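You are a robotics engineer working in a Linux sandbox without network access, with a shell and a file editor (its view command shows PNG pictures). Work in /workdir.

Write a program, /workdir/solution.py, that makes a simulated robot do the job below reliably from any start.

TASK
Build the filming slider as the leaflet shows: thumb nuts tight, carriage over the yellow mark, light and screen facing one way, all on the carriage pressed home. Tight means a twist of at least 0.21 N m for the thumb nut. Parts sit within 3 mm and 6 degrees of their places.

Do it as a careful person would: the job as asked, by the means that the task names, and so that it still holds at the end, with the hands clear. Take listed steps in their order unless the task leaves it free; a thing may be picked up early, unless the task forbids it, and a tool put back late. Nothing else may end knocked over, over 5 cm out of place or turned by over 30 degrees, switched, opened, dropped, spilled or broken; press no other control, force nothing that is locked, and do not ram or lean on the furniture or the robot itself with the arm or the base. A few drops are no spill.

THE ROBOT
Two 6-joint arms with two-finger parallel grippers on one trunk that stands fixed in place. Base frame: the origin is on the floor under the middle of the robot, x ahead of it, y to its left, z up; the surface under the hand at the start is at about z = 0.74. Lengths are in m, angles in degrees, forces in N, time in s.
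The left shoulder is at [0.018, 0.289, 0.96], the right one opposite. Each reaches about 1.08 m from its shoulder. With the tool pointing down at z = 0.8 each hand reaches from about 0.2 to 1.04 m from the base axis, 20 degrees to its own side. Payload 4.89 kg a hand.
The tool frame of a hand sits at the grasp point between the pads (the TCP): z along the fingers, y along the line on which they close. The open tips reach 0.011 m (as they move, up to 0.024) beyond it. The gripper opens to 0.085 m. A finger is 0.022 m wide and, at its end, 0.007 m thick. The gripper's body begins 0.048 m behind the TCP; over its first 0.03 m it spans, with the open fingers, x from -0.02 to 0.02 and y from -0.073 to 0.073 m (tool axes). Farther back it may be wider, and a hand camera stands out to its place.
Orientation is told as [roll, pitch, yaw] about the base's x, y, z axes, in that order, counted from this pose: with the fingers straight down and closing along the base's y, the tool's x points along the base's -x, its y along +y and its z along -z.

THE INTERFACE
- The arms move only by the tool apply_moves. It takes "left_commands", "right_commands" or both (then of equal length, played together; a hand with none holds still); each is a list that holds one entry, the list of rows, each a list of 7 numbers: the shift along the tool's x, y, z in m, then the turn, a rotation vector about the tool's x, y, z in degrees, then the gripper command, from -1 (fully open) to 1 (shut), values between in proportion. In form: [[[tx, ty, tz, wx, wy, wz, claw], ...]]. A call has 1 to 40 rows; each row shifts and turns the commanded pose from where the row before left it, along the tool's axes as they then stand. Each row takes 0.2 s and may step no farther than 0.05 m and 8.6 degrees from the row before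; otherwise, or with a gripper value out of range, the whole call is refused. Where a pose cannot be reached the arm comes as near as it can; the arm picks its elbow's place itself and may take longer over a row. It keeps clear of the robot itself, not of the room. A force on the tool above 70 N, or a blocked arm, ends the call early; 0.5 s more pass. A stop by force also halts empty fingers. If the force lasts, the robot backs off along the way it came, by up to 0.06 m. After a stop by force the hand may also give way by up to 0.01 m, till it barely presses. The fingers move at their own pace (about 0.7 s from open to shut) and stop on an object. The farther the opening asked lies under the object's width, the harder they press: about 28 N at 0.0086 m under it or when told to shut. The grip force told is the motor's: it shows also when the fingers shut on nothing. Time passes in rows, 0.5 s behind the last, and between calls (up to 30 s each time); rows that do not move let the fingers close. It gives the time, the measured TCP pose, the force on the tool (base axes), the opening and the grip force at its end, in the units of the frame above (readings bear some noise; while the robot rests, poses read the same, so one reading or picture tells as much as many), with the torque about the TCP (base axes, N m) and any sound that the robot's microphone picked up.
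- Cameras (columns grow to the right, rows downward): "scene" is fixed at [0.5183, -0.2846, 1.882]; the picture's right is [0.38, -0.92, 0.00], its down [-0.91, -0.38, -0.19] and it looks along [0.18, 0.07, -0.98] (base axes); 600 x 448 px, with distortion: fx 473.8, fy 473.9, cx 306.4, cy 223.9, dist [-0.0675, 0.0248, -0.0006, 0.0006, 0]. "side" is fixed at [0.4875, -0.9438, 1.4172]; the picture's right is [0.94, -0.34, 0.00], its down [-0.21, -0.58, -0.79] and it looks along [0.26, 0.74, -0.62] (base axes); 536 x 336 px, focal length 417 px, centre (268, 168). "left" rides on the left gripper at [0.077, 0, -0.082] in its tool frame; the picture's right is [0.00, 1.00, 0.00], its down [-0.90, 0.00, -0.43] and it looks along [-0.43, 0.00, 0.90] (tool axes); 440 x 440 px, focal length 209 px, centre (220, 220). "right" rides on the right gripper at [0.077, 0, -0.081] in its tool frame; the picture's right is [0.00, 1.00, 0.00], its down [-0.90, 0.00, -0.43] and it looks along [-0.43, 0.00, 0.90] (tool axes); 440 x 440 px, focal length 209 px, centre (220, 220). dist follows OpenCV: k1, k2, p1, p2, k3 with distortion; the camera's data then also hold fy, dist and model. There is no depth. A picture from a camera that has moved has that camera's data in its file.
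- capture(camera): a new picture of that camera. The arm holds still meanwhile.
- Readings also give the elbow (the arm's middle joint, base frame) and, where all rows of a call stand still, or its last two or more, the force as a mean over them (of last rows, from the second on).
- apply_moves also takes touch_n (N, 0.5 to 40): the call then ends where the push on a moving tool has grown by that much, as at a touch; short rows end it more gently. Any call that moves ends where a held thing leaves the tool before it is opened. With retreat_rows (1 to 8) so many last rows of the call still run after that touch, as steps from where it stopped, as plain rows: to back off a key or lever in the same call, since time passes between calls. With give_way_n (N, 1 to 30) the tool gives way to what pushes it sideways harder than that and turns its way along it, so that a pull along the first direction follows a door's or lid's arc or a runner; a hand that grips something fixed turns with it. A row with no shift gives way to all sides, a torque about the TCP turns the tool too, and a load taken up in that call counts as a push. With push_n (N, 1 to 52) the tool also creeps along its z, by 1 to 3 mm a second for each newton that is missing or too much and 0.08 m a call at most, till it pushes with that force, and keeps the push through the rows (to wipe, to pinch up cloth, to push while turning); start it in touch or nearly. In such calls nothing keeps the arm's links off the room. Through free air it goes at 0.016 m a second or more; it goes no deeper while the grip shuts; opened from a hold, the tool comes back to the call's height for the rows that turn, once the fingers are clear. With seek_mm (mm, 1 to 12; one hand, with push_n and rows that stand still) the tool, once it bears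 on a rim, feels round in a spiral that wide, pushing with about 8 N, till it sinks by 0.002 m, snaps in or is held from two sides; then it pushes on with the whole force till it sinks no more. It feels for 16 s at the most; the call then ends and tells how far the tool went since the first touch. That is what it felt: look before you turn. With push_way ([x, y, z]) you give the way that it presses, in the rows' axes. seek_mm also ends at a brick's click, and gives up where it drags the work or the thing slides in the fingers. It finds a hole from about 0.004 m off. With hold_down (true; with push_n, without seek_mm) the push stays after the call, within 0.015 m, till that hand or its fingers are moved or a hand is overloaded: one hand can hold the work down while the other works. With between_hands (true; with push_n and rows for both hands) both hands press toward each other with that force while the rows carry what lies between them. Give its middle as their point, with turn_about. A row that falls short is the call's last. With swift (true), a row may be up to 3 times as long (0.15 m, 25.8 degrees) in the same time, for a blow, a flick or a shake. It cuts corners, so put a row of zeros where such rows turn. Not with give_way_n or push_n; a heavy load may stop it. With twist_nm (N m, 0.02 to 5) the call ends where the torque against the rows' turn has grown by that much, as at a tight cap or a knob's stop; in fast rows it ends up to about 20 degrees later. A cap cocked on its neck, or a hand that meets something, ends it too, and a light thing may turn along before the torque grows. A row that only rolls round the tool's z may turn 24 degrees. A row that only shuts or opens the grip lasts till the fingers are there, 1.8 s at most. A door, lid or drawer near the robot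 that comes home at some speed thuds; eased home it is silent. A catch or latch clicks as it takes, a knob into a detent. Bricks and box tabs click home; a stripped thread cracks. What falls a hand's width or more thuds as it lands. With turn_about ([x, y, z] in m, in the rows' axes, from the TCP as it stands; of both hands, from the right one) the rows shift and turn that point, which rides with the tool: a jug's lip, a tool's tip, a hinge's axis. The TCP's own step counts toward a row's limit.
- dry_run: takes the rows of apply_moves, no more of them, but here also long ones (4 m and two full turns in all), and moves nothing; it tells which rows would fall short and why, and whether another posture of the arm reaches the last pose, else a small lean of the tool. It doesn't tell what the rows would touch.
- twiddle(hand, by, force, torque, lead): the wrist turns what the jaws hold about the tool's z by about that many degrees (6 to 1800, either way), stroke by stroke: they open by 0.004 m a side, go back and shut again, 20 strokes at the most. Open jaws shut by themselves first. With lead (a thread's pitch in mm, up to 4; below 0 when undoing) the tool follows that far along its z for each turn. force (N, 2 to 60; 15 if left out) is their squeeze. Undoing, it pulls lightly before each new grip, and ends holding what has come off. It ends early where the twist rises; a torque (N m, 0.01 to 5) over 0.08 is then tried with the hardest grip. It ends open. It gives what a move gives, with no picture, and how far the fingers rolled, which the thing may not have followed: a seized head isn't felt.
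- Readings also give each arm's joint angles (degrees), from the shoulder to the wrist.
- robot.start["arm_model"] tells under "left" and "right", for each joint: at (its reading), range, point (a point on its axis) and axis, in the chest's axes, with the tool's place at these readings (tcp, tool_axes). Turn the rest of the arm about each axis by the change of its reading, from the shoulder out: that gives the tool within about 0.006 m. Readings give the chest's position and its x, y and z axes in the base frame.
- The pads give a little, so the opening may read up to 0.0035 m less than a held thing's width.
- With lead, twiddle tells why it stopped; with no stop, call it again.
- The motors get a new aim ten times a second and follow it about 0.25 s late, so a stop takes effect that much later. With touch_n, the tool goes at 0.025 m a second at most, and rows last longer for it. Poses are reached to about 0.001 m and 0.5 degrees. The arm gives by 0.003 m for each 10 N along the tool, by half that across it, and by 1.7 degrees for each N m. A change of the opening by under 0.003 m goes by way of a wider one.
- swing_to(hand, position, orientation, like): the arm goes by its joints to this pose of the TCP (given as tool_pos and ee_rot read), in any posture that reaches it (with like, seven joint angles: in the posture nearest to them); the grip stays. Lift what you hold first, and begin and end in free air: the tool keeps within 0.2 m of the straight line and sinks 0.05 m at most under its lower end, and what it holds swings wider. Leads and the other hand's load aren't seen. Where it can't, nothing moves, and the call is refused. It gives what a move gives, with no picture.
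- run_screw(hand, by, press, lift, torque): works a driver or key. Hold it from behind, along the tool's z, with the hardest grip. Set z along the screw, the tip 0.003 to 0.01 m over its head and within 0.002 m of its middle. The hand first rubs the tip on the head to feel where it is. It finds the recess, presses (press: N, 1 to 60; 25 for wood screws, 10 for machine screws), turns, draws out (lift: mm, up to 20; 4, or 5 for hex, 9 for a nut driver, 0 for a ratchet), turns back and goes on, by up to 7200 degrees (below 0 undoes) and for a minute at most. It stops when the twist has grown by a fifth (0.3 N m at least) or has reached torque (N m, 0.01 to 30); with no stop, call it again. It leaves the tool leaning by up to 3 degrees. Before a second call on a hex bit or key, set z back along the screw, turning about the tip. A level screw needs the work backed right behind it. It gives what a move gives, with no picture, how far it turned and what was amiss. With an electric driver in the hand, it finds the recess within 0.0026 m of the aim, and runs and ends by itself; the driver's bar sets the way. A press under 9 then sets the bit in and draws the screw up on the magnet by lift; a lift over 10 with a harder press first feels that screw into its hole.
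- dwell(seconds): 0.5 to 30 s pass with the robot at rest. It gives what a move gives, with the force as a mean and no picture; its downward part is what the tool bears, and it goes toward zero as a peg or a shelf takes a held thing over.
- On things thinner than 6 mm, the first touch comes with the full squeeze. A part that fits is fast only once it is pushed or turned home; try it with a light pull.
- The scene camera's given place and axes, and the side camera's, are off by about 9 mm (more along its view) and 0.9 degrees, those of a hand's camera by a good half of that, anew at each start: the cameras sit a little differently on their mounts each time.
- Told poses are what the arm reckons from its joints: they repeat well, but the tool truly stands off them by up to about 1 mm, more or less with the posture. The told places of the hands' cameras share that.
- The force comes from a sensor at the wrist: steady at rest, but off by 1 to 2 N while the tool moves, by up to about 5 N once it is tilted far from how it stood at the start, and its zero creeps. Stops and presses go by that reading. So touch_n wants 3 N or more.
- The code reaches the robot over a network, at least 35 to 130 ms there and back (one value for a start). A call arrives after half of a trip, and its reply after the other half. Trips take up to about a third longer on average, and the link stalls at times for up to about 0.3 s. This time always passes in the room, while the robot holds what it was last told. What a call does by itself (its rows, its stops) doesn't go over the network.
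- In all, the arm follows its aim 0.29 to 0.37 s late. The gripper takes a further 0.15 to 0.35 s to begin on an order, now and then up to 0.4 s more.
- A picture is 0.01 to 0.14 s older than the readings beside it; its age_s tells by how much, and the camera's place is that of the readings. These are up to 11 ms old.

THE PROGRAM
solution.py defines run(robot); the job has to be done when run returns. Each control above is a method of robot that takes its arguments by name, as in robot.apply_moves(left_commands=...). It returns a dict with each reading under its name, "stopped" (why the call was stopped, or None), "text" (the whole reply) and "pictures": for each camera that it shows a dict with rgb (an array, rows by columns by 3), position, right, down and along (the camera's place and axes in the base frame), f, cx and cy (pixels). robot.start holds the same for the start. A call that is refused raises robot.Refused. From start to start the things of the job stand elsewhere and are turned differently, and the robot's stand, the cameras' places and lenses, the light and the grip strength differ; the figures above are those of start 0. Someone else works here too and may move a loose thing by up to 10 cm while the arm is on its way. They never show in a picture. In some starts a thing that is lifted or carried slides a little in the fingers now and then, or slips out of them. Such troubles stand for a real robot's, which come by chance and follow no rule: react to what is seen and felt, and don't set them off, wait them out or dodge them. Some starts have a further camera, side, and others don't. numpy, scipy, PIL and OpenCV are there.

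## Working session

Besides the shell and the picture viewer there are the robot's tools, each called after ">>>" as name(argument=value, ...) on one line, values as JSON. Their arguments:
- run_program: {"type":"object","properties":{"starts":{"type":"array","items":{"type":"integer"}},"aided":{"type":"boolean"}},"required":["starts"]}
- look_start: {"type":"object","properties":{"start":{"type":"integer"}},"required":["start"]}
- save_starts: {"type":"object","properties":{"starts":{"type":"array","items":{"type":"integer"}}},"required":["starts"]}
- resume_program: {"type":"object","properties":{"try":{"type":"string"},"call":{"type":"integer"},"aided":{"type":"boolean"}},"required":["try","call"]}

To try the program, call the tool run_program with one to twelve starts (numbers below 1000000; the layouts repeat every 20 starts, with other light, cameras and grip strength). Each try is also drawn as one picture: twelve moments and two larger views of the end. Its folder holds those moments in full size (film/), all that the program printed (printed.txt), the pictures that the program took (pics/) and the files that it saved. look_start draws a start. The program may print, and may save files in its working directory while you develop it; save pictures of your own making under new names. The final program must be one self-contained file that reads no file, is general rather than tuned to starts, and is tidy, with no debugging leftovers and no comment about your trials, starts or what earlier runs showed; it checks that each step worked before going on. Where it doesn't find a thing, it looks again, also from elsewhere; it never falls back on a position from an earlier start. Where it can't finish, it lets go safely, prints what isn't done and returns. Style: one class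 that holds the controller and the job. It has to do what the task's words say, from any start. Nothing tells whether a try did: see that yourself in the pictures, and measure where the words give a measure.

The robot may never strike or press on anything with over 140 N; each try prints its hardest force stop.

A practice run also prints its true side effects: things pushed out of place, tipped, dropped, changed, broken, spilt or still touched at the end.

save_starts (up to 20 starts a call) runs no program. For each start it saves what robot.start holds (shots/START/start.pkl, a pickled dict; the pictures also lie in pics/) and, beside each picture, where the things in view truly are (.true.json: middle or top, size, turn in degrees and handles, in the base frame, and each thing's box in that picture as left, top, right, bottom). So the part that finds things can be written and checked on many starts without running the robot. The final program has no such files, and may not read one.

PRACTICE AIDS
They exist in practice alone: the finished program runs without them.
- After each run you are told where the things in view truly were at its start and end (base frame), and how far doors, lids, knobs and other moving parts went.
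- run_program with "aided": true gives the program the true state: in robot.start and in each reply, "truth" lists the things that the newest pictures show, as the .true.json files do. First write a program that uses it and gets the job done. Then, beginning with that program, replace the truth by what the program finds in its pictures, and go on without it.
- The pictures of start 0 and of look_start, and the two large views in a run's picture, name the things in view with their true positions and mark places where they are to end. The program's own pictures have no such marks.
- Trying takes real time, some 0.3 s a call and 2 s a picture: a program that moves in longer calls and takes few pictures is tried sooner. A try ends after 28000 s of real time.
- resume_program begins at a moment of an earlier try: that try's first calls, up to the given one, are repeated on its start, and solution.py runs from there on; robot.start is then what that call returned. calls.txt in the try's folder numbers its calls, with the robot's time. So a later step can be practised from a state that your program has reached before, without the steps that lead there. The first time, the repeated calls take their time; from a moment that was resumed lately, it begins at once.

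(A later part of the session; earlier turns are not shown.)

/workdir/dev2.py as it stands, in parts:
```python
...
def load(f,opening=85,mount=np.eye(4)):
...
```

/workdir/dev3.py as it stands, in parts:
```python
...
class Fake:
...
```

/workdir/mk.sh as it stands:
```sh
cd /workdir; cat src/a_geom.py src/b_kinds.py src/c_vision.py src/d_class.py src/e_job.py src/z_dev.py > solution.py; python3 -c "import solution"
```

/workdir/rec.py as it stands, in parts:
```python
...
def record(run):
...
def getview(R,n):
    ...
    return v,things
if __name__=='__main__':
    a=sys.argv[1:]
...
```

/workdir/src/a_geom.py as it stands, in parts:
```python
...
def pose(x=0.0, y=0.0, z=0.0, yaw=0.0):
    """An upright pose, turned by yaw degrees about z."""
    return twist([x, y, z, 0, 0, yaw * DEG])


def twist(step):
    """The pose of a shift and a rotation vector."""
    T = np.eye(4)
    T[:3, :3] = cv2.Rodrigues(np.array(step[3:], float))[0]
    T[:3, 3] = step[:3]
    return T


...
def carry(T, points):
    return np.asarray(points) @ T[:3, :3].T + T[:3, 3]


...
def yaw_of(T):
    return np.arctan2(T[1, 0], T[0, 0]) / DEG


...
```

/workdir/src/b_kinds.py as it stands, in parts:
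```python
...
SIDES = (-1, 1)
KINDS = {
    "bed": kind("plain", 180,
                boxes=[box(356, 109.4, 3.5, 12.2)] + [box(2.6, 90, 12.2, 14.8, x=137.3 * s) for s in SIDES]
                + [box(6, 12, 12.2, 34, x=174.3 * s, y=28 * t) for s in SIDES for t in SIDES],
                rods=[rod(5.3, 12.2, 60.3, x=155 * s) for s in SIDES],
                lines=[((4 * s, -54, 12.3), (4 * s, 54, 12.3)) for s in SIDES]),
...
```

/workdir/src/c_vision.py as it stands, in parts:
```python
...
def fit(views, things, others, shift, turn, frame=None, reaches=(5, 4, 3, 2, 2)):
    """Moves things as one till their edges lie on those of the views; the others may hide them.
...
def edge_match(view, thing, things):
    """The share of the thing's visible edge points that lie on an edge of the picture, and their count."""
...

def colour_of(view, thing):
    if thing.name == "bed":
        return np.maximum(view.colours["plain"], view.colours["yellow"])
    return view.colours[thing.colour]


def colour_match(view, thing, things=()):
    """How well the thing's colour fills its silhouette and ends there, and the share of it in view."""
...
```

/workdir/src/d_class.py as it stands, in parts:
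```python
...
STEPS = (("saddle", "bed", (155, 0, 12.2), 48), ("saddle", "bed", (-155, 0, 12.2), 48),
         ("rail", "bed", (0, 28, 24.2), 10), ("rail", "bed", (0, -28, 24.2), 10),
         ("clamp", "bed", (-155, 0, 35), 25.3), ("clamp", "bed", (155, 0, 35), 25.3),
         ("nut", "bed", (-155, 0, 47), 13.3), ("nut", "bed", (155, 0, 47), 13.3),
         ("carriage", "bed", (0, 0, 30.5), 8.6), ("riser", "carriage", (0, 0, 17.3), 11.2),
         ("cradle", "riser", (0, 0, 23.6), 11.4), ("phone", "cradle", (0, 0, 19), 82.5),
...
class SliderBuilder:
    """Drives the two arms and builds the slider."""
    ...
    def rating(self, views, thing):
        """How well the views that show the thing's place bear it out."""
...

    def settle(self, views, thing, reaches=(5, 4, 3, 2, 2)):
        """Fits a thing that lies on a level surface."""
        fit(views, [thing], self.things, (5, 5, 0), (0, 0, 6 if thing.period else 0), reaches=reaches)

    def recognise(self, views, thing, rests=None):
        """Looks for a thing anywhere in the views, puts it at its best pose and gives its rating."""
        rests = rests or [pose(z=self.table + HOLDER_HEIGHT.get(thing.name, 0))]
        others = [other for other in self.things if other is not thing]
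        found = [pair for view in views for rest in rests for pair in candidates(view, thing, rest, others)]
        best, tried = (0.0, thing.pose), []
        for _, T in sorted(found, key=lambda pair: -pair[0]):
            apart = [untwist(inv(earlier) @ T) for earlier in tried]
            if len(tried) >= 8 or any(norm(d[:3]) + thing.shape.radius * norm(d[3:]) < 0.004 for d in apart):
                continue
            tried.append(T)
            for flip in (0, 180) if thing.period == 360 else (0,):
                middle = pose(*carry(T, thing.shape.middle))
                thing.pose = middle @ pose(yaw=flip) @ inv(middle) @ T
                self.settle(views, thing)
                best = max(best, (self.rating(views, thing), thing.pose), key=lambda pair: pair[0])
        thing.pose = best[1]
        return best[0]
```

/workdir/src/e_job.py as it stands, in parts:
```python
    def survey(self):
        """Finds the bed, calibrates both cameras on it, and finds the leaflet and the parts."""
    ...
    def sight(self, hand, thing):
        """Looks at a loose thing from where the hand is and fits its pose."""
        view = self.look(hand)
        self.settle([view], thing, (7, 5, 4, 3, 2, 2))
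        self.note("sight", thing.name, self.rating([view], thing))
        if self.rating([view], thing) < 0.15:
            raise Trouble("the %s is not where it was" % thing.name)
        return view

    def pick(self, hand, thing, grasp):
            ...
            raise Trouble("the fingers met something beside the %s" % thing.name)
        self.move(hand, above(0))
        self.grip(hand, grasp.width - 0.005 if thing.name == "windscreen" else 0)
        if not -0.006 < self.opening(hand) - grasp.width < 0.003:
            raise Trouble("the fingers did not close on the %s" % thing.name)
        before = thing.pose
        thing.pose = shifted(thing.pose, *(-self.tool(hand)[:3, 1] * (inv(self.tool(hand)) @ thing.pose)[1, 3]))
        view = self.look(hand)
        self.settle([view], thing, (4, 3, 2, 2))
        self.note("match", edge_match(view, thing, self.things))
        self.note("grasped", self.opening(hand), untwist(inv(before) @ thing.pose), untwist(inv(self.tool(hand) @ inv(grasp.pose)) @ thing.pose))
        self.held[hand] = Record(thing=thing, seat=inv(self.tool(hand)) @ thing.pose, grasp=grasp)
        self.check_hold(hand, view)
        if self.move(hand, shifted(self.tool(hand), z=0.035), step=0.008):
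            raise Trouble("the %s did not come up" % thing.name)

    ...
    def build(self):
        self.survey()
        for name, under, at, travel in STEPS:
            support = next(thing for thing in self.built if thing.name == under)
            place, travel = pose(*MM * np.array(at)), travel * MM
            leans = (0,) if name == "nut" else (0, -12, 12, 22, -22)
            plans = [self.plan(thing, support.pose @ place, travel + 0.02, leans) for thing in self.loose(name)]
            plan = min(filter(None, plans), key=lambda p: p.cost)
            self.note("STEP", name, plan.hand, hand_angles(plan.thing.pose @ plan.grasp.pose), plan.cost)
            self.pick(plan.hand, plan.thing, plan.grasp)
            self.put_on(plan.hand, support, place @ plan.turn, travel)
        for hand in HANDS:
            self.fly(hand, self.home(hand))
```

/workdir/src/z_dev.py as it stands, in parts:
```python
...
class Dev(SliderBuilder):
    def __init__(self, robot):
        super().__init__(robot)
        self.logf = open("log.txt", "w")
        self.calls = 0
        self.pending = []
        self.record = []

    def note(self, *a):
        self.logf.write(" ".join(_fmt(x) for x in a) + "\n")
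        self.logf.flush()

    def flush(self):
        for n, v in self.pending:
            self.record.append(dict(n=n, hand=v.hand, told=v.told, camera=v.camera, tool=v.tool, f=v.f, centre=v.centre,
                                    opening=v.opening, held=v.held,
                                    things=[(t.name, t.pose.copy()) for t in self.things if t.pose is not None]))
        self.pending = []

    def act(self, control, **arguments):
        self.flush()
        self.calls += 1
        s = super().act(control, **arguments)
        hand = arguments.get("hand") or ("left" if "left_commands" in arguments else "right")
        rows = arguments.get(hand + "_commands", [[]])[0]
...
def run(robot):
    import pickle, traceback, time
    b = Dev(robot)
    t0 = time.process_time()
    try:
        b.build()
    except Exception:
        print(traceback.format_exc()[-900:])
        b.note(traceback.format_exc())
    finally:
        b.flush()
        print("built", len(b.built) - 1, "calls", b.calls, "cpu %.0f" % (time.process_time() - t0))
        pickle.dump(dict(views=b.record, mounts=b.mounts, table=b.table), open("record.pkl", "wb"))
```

View /workdir/v/r.png

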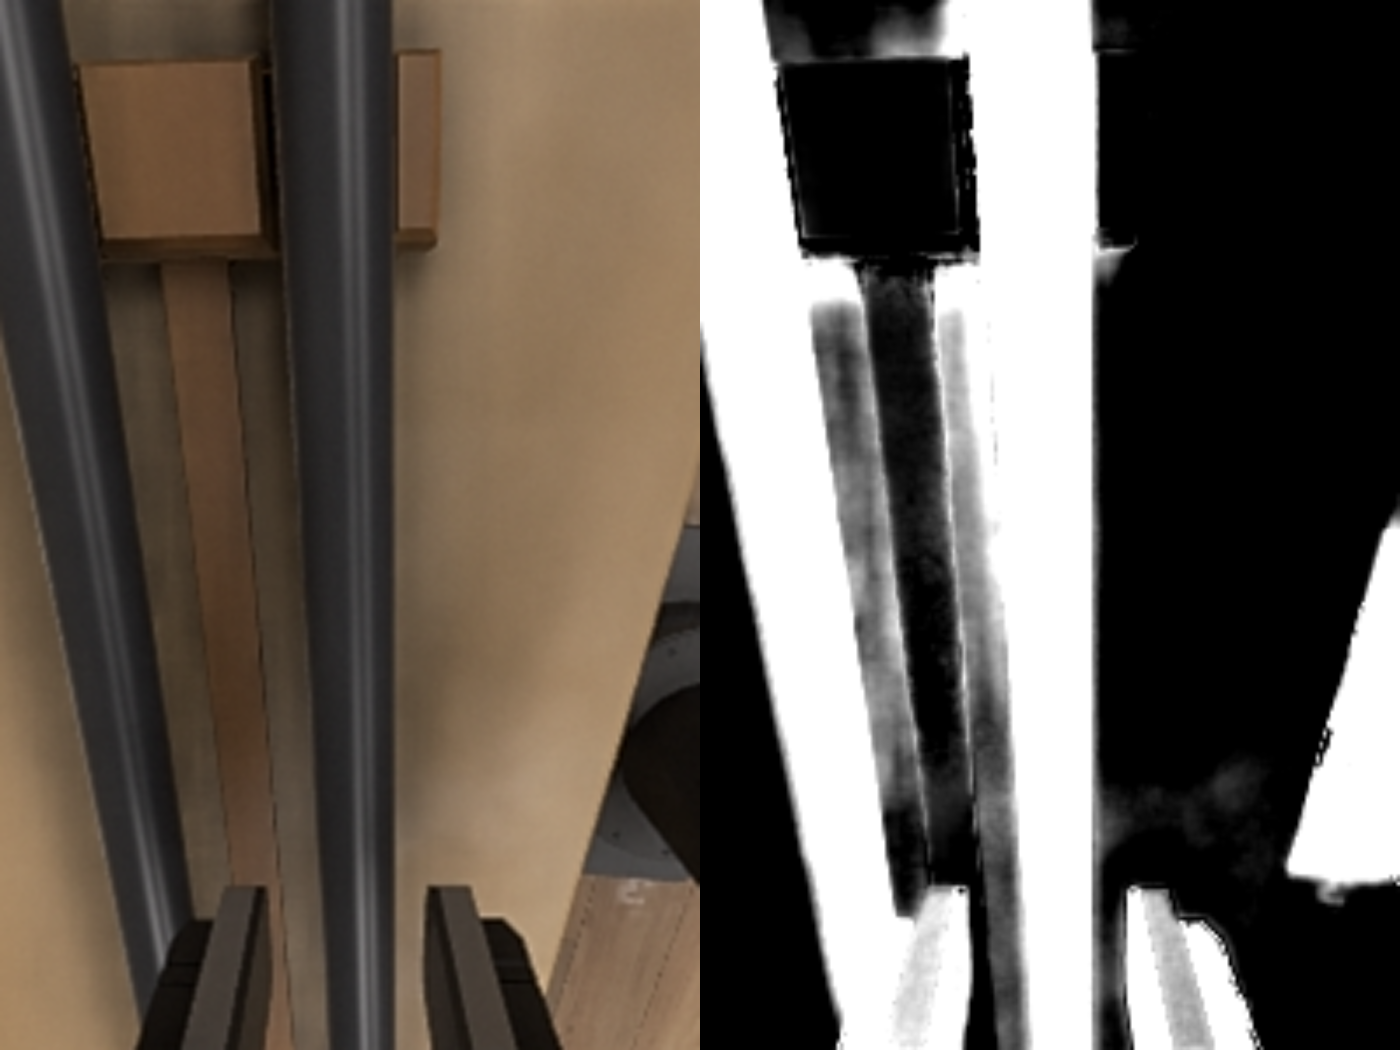

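```bash
cd /workdir && python3 - <<'EOF'
import re
p='src/c_vision.py'; s=open(p).read()
s=s.replace('''def colour_of(view, thing):''','''def agreement(views, thing, things):
    """The share of the thing's edge points in all the views that lie on an edge."""
    shares, counts = np.transpose([edge_match(view, thing, things) for view in views])
    return shares @ counts / (counts.sum() + 5)


def best_fit(views, thing, things, kicks, shift, turn, frame=None, reaches=(5, 4, 3, 2, 2)):
    """Fits a thing from its pose and from poses kicked along the frame's axes; keeps the best and gives its agreement."""
    frame = pose(*carry(thing.pose, thing.shape.middle), yaw_of(thing.pose)) if frame is None else frame
    start, best = thing.pose, (-1.0, thing.pose)
    for kick in [np.zeros(6), *kicks]:
        thing.pose = frame @ twist(kick) @ inv(frame) @ start
        fit(views, [thing], things, shift, turn, frame, reaches)
        score = agreement(views, thing, things)
        if score > best[0] + 0.01:
            best = (score, thing.pose)
        if score > 0.9:
            break
    thing.pose = best[1]
    return best[0]


def colour_of(view, thing):''')
open(p,'w').write(s)
p='src/d_class.py'; s=open(p).read()
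s=s.replace('''    def settle(self, views, thing, reaches=(5, 4, 3, 2, 2)):
        """Fits a thing that lies on a level surface."""
        fit(views, [thing], self.things, (5, 5, 0), (0, 0, 6 if thing.period else 0), reaches=reaches)
''','''    def settle(self, views, thing, kick=0.0):
        """Fits a thing that lies on a level surface, also from poses that far off."""
        turn = kick / thing.shape.radius
        kicks = [s * np.array([x, y, 0, 0, 0, z]) for s in SIDES if kick
                 for x, y, z in ((kick, 0, 0), (0, kick, 0), (0, 0, turn), (0, kick / 2, turn), (0, kick / 2, -turn))]
        return best_fit(views, thing, self.things, kicks, (5, 5, 0), (0, 0, 6 if thing.period else 0))
''')
s=s.replace('''        thing.pose = best[1]
        return best[0]
''','''        thing.pose = best[1]
        if not best[0]:
            return 0.0
        self.settle(views, thing, 0.005)
        return self.rating(views, thing)
''')
open(p,'w').write(s)
p='src/e_job.py'; s=open(p).read()
s=s.replace("self.settle([view], thing, (7, 5, 4, 3, 2, 2))","self.settle([view], thing, 0.004)")
s=s.replace("self.settle([view], thing, (4, 3, 2, 2))","self.settle([view], thing)")
s=s.replace('''        self.survey()
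        for name, under, at, travel in STEPS:
''','''        if not self.things:
            self.survey()
        for name, under, at, travel in STEPS[len(self.built) - 1:]:
            self.checkpoint()
''')
open(p,'w').write(s)
p='src/z_dev.py'; s=open(p).read()
s=s.replace('''    def __init__(self, robot):
        super().__init__(robot)
''','''    def __init__(self, robot):
        import pickle, base64
        saved = pickle.loads(base64.b64decode(RESUME)) if RESUME and "arm_model" not in robot.start or RESUME and robot.start["clock"] > 1 else None
        if saved:
            robot.start["arm_model"] = saved["arm_model"]
        super().__init__(robot)
        self.arm_model = robot.start["arm_model"]
        self.states = {}
''')
s=s.replace('''        self.record = []

''','''        self.record = []
        if saved:
            self.__dict__.update(saved)
            for t in self.things:
                t.shape = KINDS[t.name].shape

    def checkpoint(self):
        import pickle
        shapes = [t.shape for t in self.things]
        for t in self.things:
            t.shape = None
        keep = {k: v for k, v in self.__dict__.items() if k not in ("robot", "state", "logf", "pending", "record", "states")}
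        self.states[self.calls] = pickle.dumps(keep)
        for t, shape in zip(self.things, shapes):
            t.shape = shape
        self.note("CHECKPOINT", self.calls)

''',1)
s=s.replace("table=b.table)","table=b.table, states=b.states)")
open(p,'w').write(s)
open('mk.sh','w').write('''cd /workdir
cat src/a_geom.py src/b_kinds.py src/c_vision.py src/d_class.py src/e_job.py > solution.py
python3 - "$@" >> solution.py <<'PY'
import sys,glob,pickle,base64
if len(sys.argv)>2:
    R=pickle.load(open(glob.glob('/workdir/runs/%s*'%sys.argv[1])[0]+'/record.pkl','rb'))
    print('RESUME = %r'%base64.b64encode(R['states'][int(sys.argv[2])]))
else: print('RESUME = None')
PY
cat src/z_dev.py >> solution.py
python3 -c "import ast;ast.parse(open('/workdir/solution.py').read())"
''')
EOF
sh mk.sh; cat t10.py; cat > t11.py <<'EOF'
exec(open('/workdir/rec.py').read().split("if __name__")[0])
R=record('010_start2')
b=SliderBuilder(Fake(2))
for n in (88,90,92):
    v,things=getview(R,n); b.things=things
    t=[t for t in things if t.name=='rail'][1]
    t0=time.time(); a=b.settle([v],t,0.004)
    print(n,a,t.pose[:3,3]*1000,round(yaw_of(t.pose),2),np.round(colour_match(v,t,things),2),np.round(edge_match(v,t,things),2),time.time()-t0)
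EOF
python3 t11.py
```

```text
exec(open('dev3.py').read())
np.set_printoptions(suppress=True,precision=2,linewidth=150)
for n in map(int,sys.argv[1:]):
    b,views=offline(n)
    far=[v for k,v in enumerate(views) if k<2 or (k-2)%6<3]; near=[v for k,v in enumerate(views) if not(k<2 or (k-2)%6<3)]
    t0=time.time()
    b.calibrate(far,near); b.take_stock(far,near); print(n,time.time()-t0, 'min score',min((round(t.score,2),t.name) for t in b.things if hasattr(t,'score')))
    for name, under, at, travel in STEPS:
        t0=time.time()
        support = next(thing for thing in b.built if thing.name == under)
        place, travel = pose(*MM * np.array(at)), travel * MM
        leans = (0,) if name == "nut" else (0, -12, 12, 22, -22)
        plans = list(filter(None,[b.plan(thing, support.pose @ place, travel + 0.02, leans) for thing in b.loose(name)]))
        if plans:
            p=min(plans,key=lambda p:p.cost); t=p.thing
            print('  ',name,p.hand,np.array(hand_angles(t.pose@p.grasp.pose)),np.array(hand_angles(support.pose@place@p.turn@p.grasp.pose)),p.grasp.width,round(p.cost,1),round(time.time()-t0,1))
        else: t=b.loose(name)[0]; print('  ',name,'NONE')
        t.support,t.place=support,place; b.built.append(t); b.restack()
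88 0.9167892415620904 [ 409.48 -207.5   743.79] 97.99 [0.87 0.79] [  0.94 169.  ] 0.1416797637939453
90 0.9417483572952421 [ 408.83 -208.29  743.79] 97.96 [0.78 0.68] [  0.97 143.  ] 0.13541603088378906
92 0.9041288781867985 [ 408.96 -208.53  743.79] 97.92 [0.66 0.47] [  0.94 143.  ] 0.13912367820739746
```

>>> run_program(starts=[2])

```text
start 2: the program ran to its end; ended at 1140 s after 475 calls; force stops 0; side effects: none; picture: runs/011_start2/film.png
truly, at the start (base frame, m): slider bed middle [0.586, -0.146, 0.77], turned -89.0 degrees; rail saddle middle [0.5, 0.282, 0.75], turned 161.0 degrees; carbon rail middle [0.409, -0.206, 0.751], turned -82.0 degrees; rail clamp middle [0.558, -0.436, 0.746], turned 169.0 degrees; rail saddle middle [0.523, 0.149, 0.75], turned -69.0 degrees; carbon rail middle [0.449, -0.201, 0.751], turned -82.0 degrees; rail clamp middle [0.457, -0.477, 0.746], turned 72.0 degrees; slider carriage middle [0.879, 0.083, 0.755], turned -86.0 degrees; phone middle [0.701, -0.481, 0.779], turned -72.0 degrees; thumb nut middle [0.742, 0.18, 0.748], turned 11.0 degrees; thumb nut middle [0.606, -0.524, 0.748], turned 108.0 degrees; riser block middle [0.468, 0.035, 0.758], turned 61.0 degrees; phone cradle middle [0.533, -0.631, 0.791], turned -166.0 degrees; top bar middle [0.722, -0.187, 0.751], turned 92.0 degrees; mini light panel middle [0.722, -0.017, 0.766], turned 3.0 degrees; microphone middle [0.712, 0.088, 0.768], turned 129.0 degrees
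truly, at the end (base frame, m): slider bed middle [0.586, -0.146, 0.77], turned -90.0 degrees; rail saddle middle [0.586, 0.009, 0.763], turned 90.0 degrees; carbon rail middle [0.559, -0.145, 0.772], turned -90.0 degrees; rail clamp middle [0.588, -0.3, 0.781], turned -90.0 degrees; rail saddle middle [0.588, -0.3, 0.763], turned -90.0 degrees; carbon rail middle [0.615, -0.144, 0.772], turned -90.0 degrees; rail clamp middle [0.586, 0.009, 0.781], turned 90.0 degrees; slider carriage middle [0.588, -0.141, 0.786], turned -90.0 degrees; phone middle [0.501, -0.151, 0.751], turned 90.0 degrees; thumb nut middle [0.585, 0.009, 0.796], turned -127.0 degrees; thumb nut middle [0.587, -0.301, 0.796], turned 21.0 degrees; riser block middle [0.588, -0.14, 0.807], turned 90.0 degrees; phone cradle middle [0.588, -0.14, 0.864], turned -90.0 degrees; top bar middle [0.588, -0.14, 0.916], turned 90.0 degrees; mini light panel middle [0.587, -0.175, 0.942], turned 90.0 degrees; microphone middle [0.588, -0.105, 0.944], turned 118.0 degrees
built 16 calls 475 cpu 91
```

View /workdir/runs/011_start2/film.png

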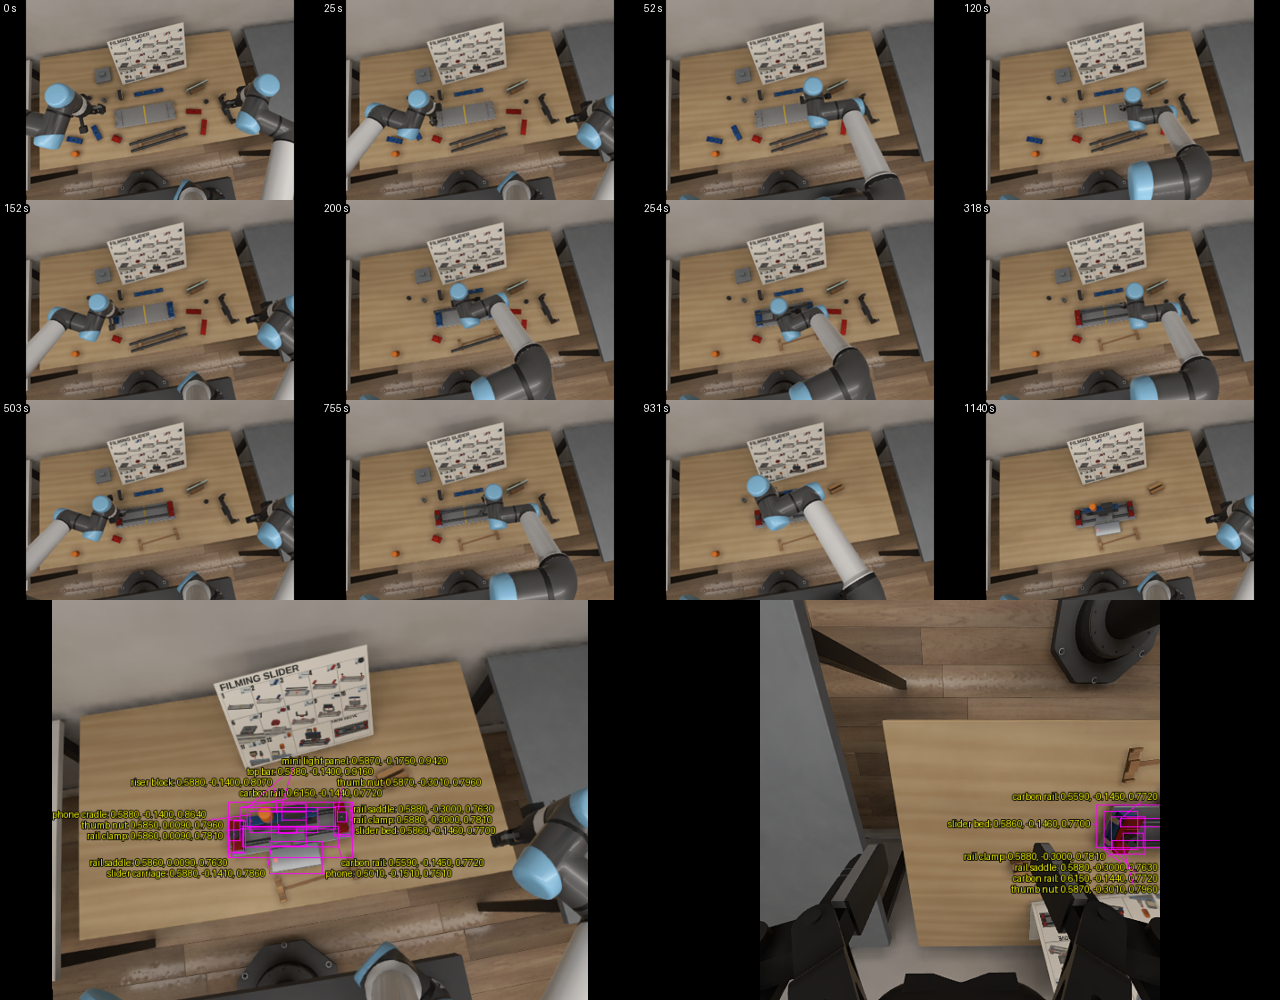

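```bash
cd /workdir && ls -l --time-style=full-iso runs/006*/film.png runs/006*/solution.py runs/009*/film.png runs/009*/solution.py runs/01*/film.png runs/01*/solution.py | awk '{print $7,$9}'; awk '/STEP carriage/{f=1} f' runs/011_start2/log.txt | grep -v '^   #' | grep -v '^hold\|^near\|^bed\|^sight\|^match' | cut -c1-150
```

```text
00:00:00.000000000 runs/006_start0/film.png
16:26:10.906028041 runs/006_start0/solution.py
00:00:00.000000000 runs/006_start11/film.png
16:26:11.716162918 runs/006_start11/solution.py
00:00:00.000000000 runs/006_start16/film.png
16:26:41.151030110 runs/006_start16/solution.py
00:00:00.000000000 runs/006_start18/film.png
16:26:11.233680889 runs/006_start18/solution.py
00:00:00.000000000 runs/006_start2/film.png
16:26:40.528045111 runs/006_start2/solution.py
00:00:00.000000000 runs/006_start3/film.png
16:26:10.678426832 runs/006_start3/solution.py
00:00:00.000000000 runs/009_start3/film.png
17:31:54.140595230 runs/009_start3/solution.py
00:00:00.000000000 runs/010_start2/film.png
17:50:45.696152846 runs/010_start2/solution.py
00:00:00.000000000 runs/011_start2/film.png
17:58:21.702028887 runs/011_start2/solution.py
STEP carriage left (-85.8 -1.241e-12) 7.982
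grasped 0.0201 [-0.01 0.63 -0.00 | -0.00 0.00 0.09] [0.04 0.40 -0.37 | 0.30 -0.20 0.18]
hover [-0.11 -1.58 25.73 | -0.18 0.04 -0.04]
hover [0.59 0.09 17.16 | -0.18 0.11 0.01]
down [0.48 -0.04 -0.64 | -0.08 0.11 0.01]
pressed [0.08 -0.54 -0.74 | -0.08 0.11 0.01]
tower [-0.16 -0.08 30.46 | 0.09 -0.03 179.81]
placed carriage [0.31 0.09 0.08 | 0.04 -0.54 -0.29] (0.8322 281)
CHECKPOINT 276
STEP riser right (60.71 1.664e-12) 2.96
grasped 0.036 [0.25 0.12 0.00 | -0.00 0.00 0.08] [-0.26 -0.13 0.72 | -0.20 -0.00 -0.15]
SLID
tower [-0.17 0.35 30.49 | 0.03 0.06 179.73]
support [-0.00 -0.08 0.00 | 0.00 -0.01 -0.16]
hover [0.20 1.16 28.89 | -0.17 -1.43 -0.02]
tower [-0.12 0.32 30.46 | 0.02 0.06 179.69]
support [-0.01 -0.08 -0.02 | 0.01 -0.02 -0.17]
hover [-0.41 0.27 18.92 | 0.10 -0.04 0.08]
      > {'heard': 'snap'} (heard: snap)
down [0.35 -0.15 0.81 | -0.10 -0.34 0.18]
pressed [0.29 -0.60 0.61 | -0.20 -0.44 0.18]
tower [-0.15 0.35 30.44 | 0.16 -0.34 -179.93]
support [-0.13 0.22 -0.02 | -0.01 0.05 -0.10]
placed riser [0.53 -0.89 -0.26 | -1.06 -0.30 -0.17] (0.8258 206)
CHECKPOINT 306
STEP cradle right (13.82 -8) 8.397
grasped 0.036 [-0.25 0.63 -0.00 | -0.00 0.00 -0.07] [0.40 -0.21 0.65 | 0.10 -0.20 -0.08]
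SLID
tower [-0.17 0.06 30.56 | -0.01 0.03 179.91]
support [-0.03 -0.00 -0.00 | 0.00 -0.00 0.00]
hover [-0.10 -0.64 30.06 | -1.13 0.08 -0.38]
tower [-0.27 0.30 30.57 | -0.02 0.14 179.85]
support [0.02 -0.08 -0.01 | 0.01 -0.00 0.03]
hover [-0.17 0.37 19.23 | 0.06 -0.06 -0.19]
      > {'heard': 'snap'} (heard: snap)
down [0.09 -0.46 1.72 | -0.14 0.04 -0.17]
pressed [0.24 -0.70 1.51 | -0.24 0.14 -0.05]
tower [-0.60 0.36 30.72 | -0.17 0.03 -179.92]
support [0.01 -0.02 0.00 | 0.00 0.00 -0.00]
placed cradle [-0.02 -0.12 1.01 | -0.08 -0.04 0.03] (0.7597 380)
CHECKPOINT 335
STEP phone right (-71.95 -2.091e-12) 2.852
facing 0.5795
grasped 0.0079 [-0.07 0.07 -0.00 | -0.00 0.00 0.27] [-0.82 0.32 0.83 | 0.00 0.00 0.59]
SLID
SLID
tower [-0.53 0.36 30.52 | -0.01 -0.02 -179.95]
support [0.02 -0.07 0.01 | -0.03 -0.01 0.03]
hover [2.73 0.11 98.49 | 0.15 -3.12 0.27]
tower [-0.52 0.31 30.51 | 0.05 -0.07 179.94]
support [0.02 -0.08 0.01 | -0.03 -0.02 -0.07]
hover [0.65 0.32 90.51 | 0.12 -0.38 0.47]
      > {'heard': 'pop'} (heard: pop)
down [-0.86 -0.41 48.88 | -0.37 0.42 -0.15]
pressed [0.22 -1.80 44.63 | -0.86 0.93 -0.16]
tower [-0.79 0.46 30.44 | 0.26 0.18 -179.90]
support [0.29 -0.57 -0.00 | 0.03 0.06 0.36]
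placed phone [-0.63 0.67 -0.11 | -0.21 -0.41 -0.53] (0.6942 96)
CHECKPOINT 363
STEP bar right (91.84 -1.597e-13) 3.376
      > {'the right forearm leant on something, up to 30 N': ''} (the right forearm leant on something, up to 30 N)
      > {'the right forearm leant on something, up to 48 N': '', 'hardest press of base, trunk or arm so far': '48 N'} (the right forearm leant on som
      > {'the right forearm leant on something, up to 48 N': '', 'hardest press of base, trunk or arm so far': '48 N'} (the right forearm leant on som
grasped 0.0241 [0.05 -0.95 0.01 | -0.00 -0.00 0.02] [-0.24 0.50 -3.16 | 0.30 0.40 0.07]
      > {'the right forearm leant on something, up to 43 N': '', 'hardest press of base, trunk or arm so far': '48 N'} (the right forearm leant on som
      > {'hardest press of base, trunk or arm so far': '48 N'} (hardest press of base, trunk or arm so far: 48 N)
      > {'hardest press of base, trunk or arm so far': '48 N'} (hardest press of base, trunk or arm so far: 48 N)
tower [-0.73 0.15 30.51 | 0.01 0.02 179.93]
support [0.00 -0.00 0.00 | -0.00 -0.00 -0.00]
hover [1.48 -2.01 26.97 | -0.44 0.20 0.77]
      > {'hardest press of base, trunk or arm so far': '48 N'} (hardest press of base, trunk or arm so far: 48 N)
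SLID
tower [-4.00 0.45 30.52 | -0.00 -0.05 -179.97]
support [0.00 -0.00 0.00 | 0.00 0.00 0.00]
hover [-3.32 1.18 17.35 | 0.11 -1.03 -0.21]
      > {'hardest press of base, trunk or arm so far': '48 N'} (hardest press of base, trunk or arm so far: 48 N)
      > {'hardest press of base, trunk or arm so far': '48 N'} (hardest press of base, trunk or arm so far: 48 N)
      > {'hardest press of base, trunk or arm so far': '48 N'} (hardest press of base, trunk or arm so far: 48 N)
      > {'hardest press of base, trunk or arm so far': '48 N'} (hardest press of base, trunk or arm so far: 48 N)
      > {'hardest press of base, trunk or arm so far': '48 N'} (hardest press of base, trunk or arm so far: 48 N)
      > {'hardest press of base, trunk or arm so far': '48 N'} (hardest press of base, trunk or arm so far: 48 N)
      > {'hardest press of base, trunk or arm so far': '48 N'} (hardest press of base, trunk or arm so far: 48 N)
down [0.62 0.05 11.35 | -0.08 0.07 -0.11]
      > {'hardest press of base, trunk or arm so far': '48 N'} (hardest press of base, trunk or arm so far: 48 N)
nudged [0.66 -0.50 11.25 | -0.18 0.17 -0.11]
      > {'the right tool went since the first touch': [-0.0022, 0.0002, -0.01], 'heard': 'snap', 'hardest press of base, trunk or arm so far': '48 N'}
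seek [0.72 1.29 1.15 | -0.58 0.28 -0.70]
      > {'hardest press of base, trunk or arm so far': '48 N'} (hardest press of base, trunk or arm so far: 48 N)
pressed [0.86 0.29 1.16 | -0.78 0.38 -0.60]
      > {'hardest press of base, trunk or arm so far': '48 N'} (hardest press of base, trunk or arm so far: 48 N)
      > {'hardest press of base, trunk or arm so far': '48 N'} (hardest press of base, trunk or arm so far: 48 N)
      > {'hardest press of base, trunk or arm so far': '48 N'} (hardest press of base, trunk or arm so far: 48 N)
tower [-4.38 0.11 30.71 | 0.06 -0.17 179.38]
support [-0.00 0.02 0.00 | -0.00 -0.00 0.09]
placed bar [-0.05 0.19 0.95 | 0.63 -0.08 -0.25] (0.9512 269)
CHECKPOINT 394
STEP light right (2.801 1.153e-12) 2.409
      > {'hardest press of base, trunk or arm so far': '48 N'} (hardest press of base, trunk or arm so far: 48 N)
facing 0.5143
      > {'hardest press of base, trunk or arm so far': '48 N'} (hardest press of base, trunk or arm so far: 48 N)
      > {'hardest press of base, trunk or arm so far': '48 N'} (hardest press of base, trunk or arm so far: 48 N)
      > {'hardest press of base, trunk or arm so far': '48 N'} (hardest press of base, trunk or arm so far: 48 N)
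      > {'hardest press of base, trunk or arm so far': '48 N'} (hardest press of base, trunk or arm so far: 48 N)
      > {'hardest press of base, trunk or arm so far': '48 N'} (hardest press of base, trunk or arm so far: 48 N)
      > {'hardest press of base, trunk or arm so far': '48 N'} (hardest press of base, trunk or arm so far: 48 N)
grasped 0.0221 [0.12 0.39 -0.00 | -0.00 0.00 0.46] [0.81 -0.08 0.04 | 0.00 0.10 0.17]
      > {'hardest press of base, trunk or arm so far': '48 N'} (hardest press of base, trunk or arm so far: 48 N)
      > {'hardest press of base, trunk or arm so far': '48 N'} (hardest press of base, trunk or arm so far: 48 N)
      > {'hardest press of base, trunk or arm so far': '48 N'} (hardest press of base, trunk or arm so far: 48 N)
SLID
tower [-4.56 0.07 30.48 | -0.07 -0.41 179.71]
support [0.02 -0.02 0.00 | 0.00 0.00 -0.09]
hover [-1.76 0.19 30.38 | 0.89 1.31 -0.63]
      > {'hardest press of base, trunk or arm so far': '48 N'} (hardest press of base, trunk or arm so far: 48 N)
tower [-4.75 0.00 30.48 | -0.02 -0.41 179.64]
support [0.11 -0.03 0.01 | 0.00 0.01 -0.09]
hover [0.27 -0.22 19.33 | 0.18 -0.03 0.45]
      > {'hardest press of base, trunk or arm so far': '48 N'} (hardest press of base, trunk or arm so far: 48 N)
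      > {'hardest press of base, trunk or arm so far': '48 N'} (hardest press of base, trunk or arm so far: 48 N)
      > {'hardest press of base, trunk or arm so far': '48 N'} (hardest press of base, trunk or arm so far: 48 N)
      > {'hardest press of base, trunk or arm so far': '48 N'} (hardest press of base, trunk or arm so far: 48 N)
      > {'heard': 'snap', 'hardest press of base, trunk or arm so far': '48 N'} (heard: snap hardest press of base, trunk or arm so far: 48 N)
down [-0.17 -0.14 1.72 | 0.18 0.47 -0.05]
      > {'heard': 'pop', 'hardest press of base, trunk or arm so far': '48 N'} (heard: pop hardest press of base, trunk or arm so far: 48 N)
pressed [-0.76 -0.12 1.22 | -0.02 0.57 -0.05]
      > {'hardest press of base, trunk or arm so far': '48 N'} (hardest press of base, trunk or arm so far: 48 N)
      > {'hardest press of base, trunk or arm so far': '48 N'} (hardest press of base, trunk or arm so far: 48 N)
      > {'hardest press of base, trunk or arm so far': '48 N'} (hardest press of base, trunk or arm so far: 48 N)
tower [-4.64 0.43 30.58 | -0.27 -0.08 179.43]
support [-0.07 -0.04 0.04 | -0.00 -0.08 -0.13]
placed light [0.24 0.04 -0.37 | 0.05 0.35 -0.04] (0.9858 151)
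CHECKPOINT 423
STEP microphone right (20 1.112e-12) 1.593
      > {'hardest press of base, trunk or arm so far': '48 N'} (hardest press of base, trunk or arm so far: 48 N)
      > {'hardest press of base, trunk or arm so far': '48 N'} (hardest press of base, trunk or arm so far: 48 N)
      > {'hardest press of base, trunk or arm so far': '48 N'} (hardest press of base, trunk or arm so far: 48 N)
      > {'hardest press of base, trunk or arm so far': '48 N'} (hardest press of base, trunk or arm so far: 48 N)
      > {'hardest press of base, trunk or arm so far': '48 N'} (hardest press of base, trunk or arm so far: 48 N)
      > {'hardest press of base, trunk or arm so far': '48 N'} (hardest press of base, trunk or arm so far: 48 N)
grasped 0.0182 [0.56 -0.84 0.01 | -0.00 0.00 -0.00] [1.03 0.27 0.02 | 0.41 0.04 0.10]
      > {'hardest press of base, trunk or arm so far': '48 N'} (hardest press of base, trunk or arm so far: 48 N)
      > {'hardest press of base, trunk or arm so far': '48 N'} (hardest press of base, trunk or arm so far: 48 N)
      > {'hardest press of base, trunk or arm so far': '48 N'} (hardest press of base, trunk or arm so far: 48 N)
tower [-5.19 -0.03 30.94 | 0.10 0.08 179.72]
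support [0.08 0.24 0.06 | -0.04 0.01 -0.12]
hover [-0.60 -0.45 29.85 | -0.50 -0.42 -0.13]
      > {'hardest press of base, trunk or arm so far': '48 N'} (hardest press of base, trunk or arm so far: 48 N)
tower [-5.46 -0.11 30.86 | 0.06 0.04 179.82]
support [0.11 0.26 0.03 | -0.04 0.00 -0.13]
hover [0.57 -0.08 19.62 | -0.02 0.14 -0.15]
      > {'hardest press of base, trunk or arm so far': '48 N'} (hardest press of base, trunk or arm so far: 48 N)
      > {'hardest press of base, trunk or arm so far': '48 N'} (hardest press of base, trunk or arm so far: 48 N)
      > {'heard': 'snap, snap', 'hardest press of base, trunk or arm so far': '48 N'} (heard: snap, snap hardest press of base, trunk or arm so far: 4
down [0.18 0.49 0.52 | 0.10 0.08 -0.15]
      > {'heard': 'pop', 'hardest press of base, trunk or arm so far': '48 N'} (heard: pop hardest press of base, trunk or arm so far: 48 N)
pressed [1.06 1.73 -0.17 | 0.24 -0.29 -0.15]
      > {'hardest press of base, trunk or arm so far': '48 N'} (hardest press of base, trunk or arm so far: 48 N)
      > {'hardest press of base, trunk or arm so far': '48 N'} (hardest press of base, trunk or arm so far: 48 N)
      > {'hardest press of base, trunk or arm so far': '48 N'} (hardest press of base, trunk or arm so far: 48 N)
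tower [-5.26 0.06 30.69 | -0.18 0.06 179.72]
support [-0.00 0.24 0.03 | -0.02 0.00 -0.12]
placed microphone [0.25 0.26 0.22 | 0.44 -0.78 0.12] (0.8738 155)
CHECKPOINT 448
STEP windscreen left (-9.891e-26 -8.19e-14) 1.255
      > {'hardest press of base, trunk or arm so far': '48 N'} (hardest press of base, trunk or arm so far: 48 N)
      > {'hardest press of base, trunk or arm so far': '48 N'} (hardest press of base, trunk or arm so far: 48 N)
      > {'hardest press of base, trunk or arm so far': '48 N'} (hardest press of base, trunk or arm so far: 48 N)
      > {'hardest press of base, trunk or arm so far': '48 N'} (hardest press of base, trunk or arm so far: 48 N)
      > {'hardest press of base, trunk or arm so far': '48 N'} (hardest press of base, trunk or arm so far: 48 N)
      > {'hardest press of base, trunk or arm so far': '48 N'} (hardest press of base, trunk or arm so far: 48 N)
      > {'hardest press of base, trunk or arm so far': '48 N'} (hardest press of base, trunk or arm so far: 48 N)
grasped 0.034 [0.04 0.30 0.01 | -0.00 0.00 0.00] [0.01 -0.45 -0.16 | -0.40 -0.00 -0.10]
      > {'hardest press of base, trunk or arm so far': '48 N'} (hardest press of base, trunk or arm so far: 48 N)
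      > {'hardest press of base, trunk or arm so far': '48 N'} (hardest press of base, trunk or arm so far: 48 N)
      > {'hardest press of base, trunk or arm so far': '48 N'} (hardest press of base, trunk or arm so far: 48 N)
tower [-5.27 0.01 30.70 | 0.10 0.04 179.49]
support [0.13 -0.11 0.03 | 0.01 0.02 -0.00]
hover [-0.37 0.86 47.99 | 0.80 -0.78 0.28]
      > {'hardest press of base, trunk or arm so far': '48 N'} (hardest press of base, trunk or arm so far: 48 N)
tower [-5.22 0.11 30.76 | 0.07 0.03 179.43]
support [0.17 -0.19 0.03 | 0.01 0.02 0.00]
hover [0.27 0.18 38.33 | 0.17 -0.18 0.27]
      > {'hardest press of base, trunk or arm so far': '48 N'} (hardest press of base, trunk or arm so far: 48 N)
      > {'heard': 'snap', 'hardest press of base, trunk or arm so far': '48 N'} (heard: snap hardest press of base, trunk or arm so far: 48 N)
down [-0.40 0.27 1.53 | -0.13 0.12 -0.23]
      > {'hardest press of base, trunk or arm so far': '48 N'} (hardest press of base, trunk or arm so far: 48 N)
pressed [0.23 0.44 -5.77 | -0.03 -0.28 -0.23]
      > {'hardest press of base, trunk or arm so far': '48 N'} (hardest press of base, trunk or arm so far: 48 N)
      > {'hardest press of base, trunk or arm so far': '48 N'} (hardest press of base, trunk or arm so far: 48 N)
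      > {'hardest press of base, trunk or arm so far': '48 N'} (hardest press of base, trunk or arm so far: 48 N)
tower [-5.21 0.13 30.73 | 0.06 0.12 179.36]
support [0.04 -0.01 0.00 | 0.00 -0.00 0.00]
placed windscreen [-0.35 0.15 1.70 | 0.07 -0.06 -0.00] (0.9899 101)
      > {'hardest press of base, trunk or arm so far': '48 N'} (hardest press of base, trunk or arm so far: 48 N)
      > {'hardest press of base, trunk or arm so far': '48 N'} (hardest press of base, trunk or arm so far: 48 N)
```

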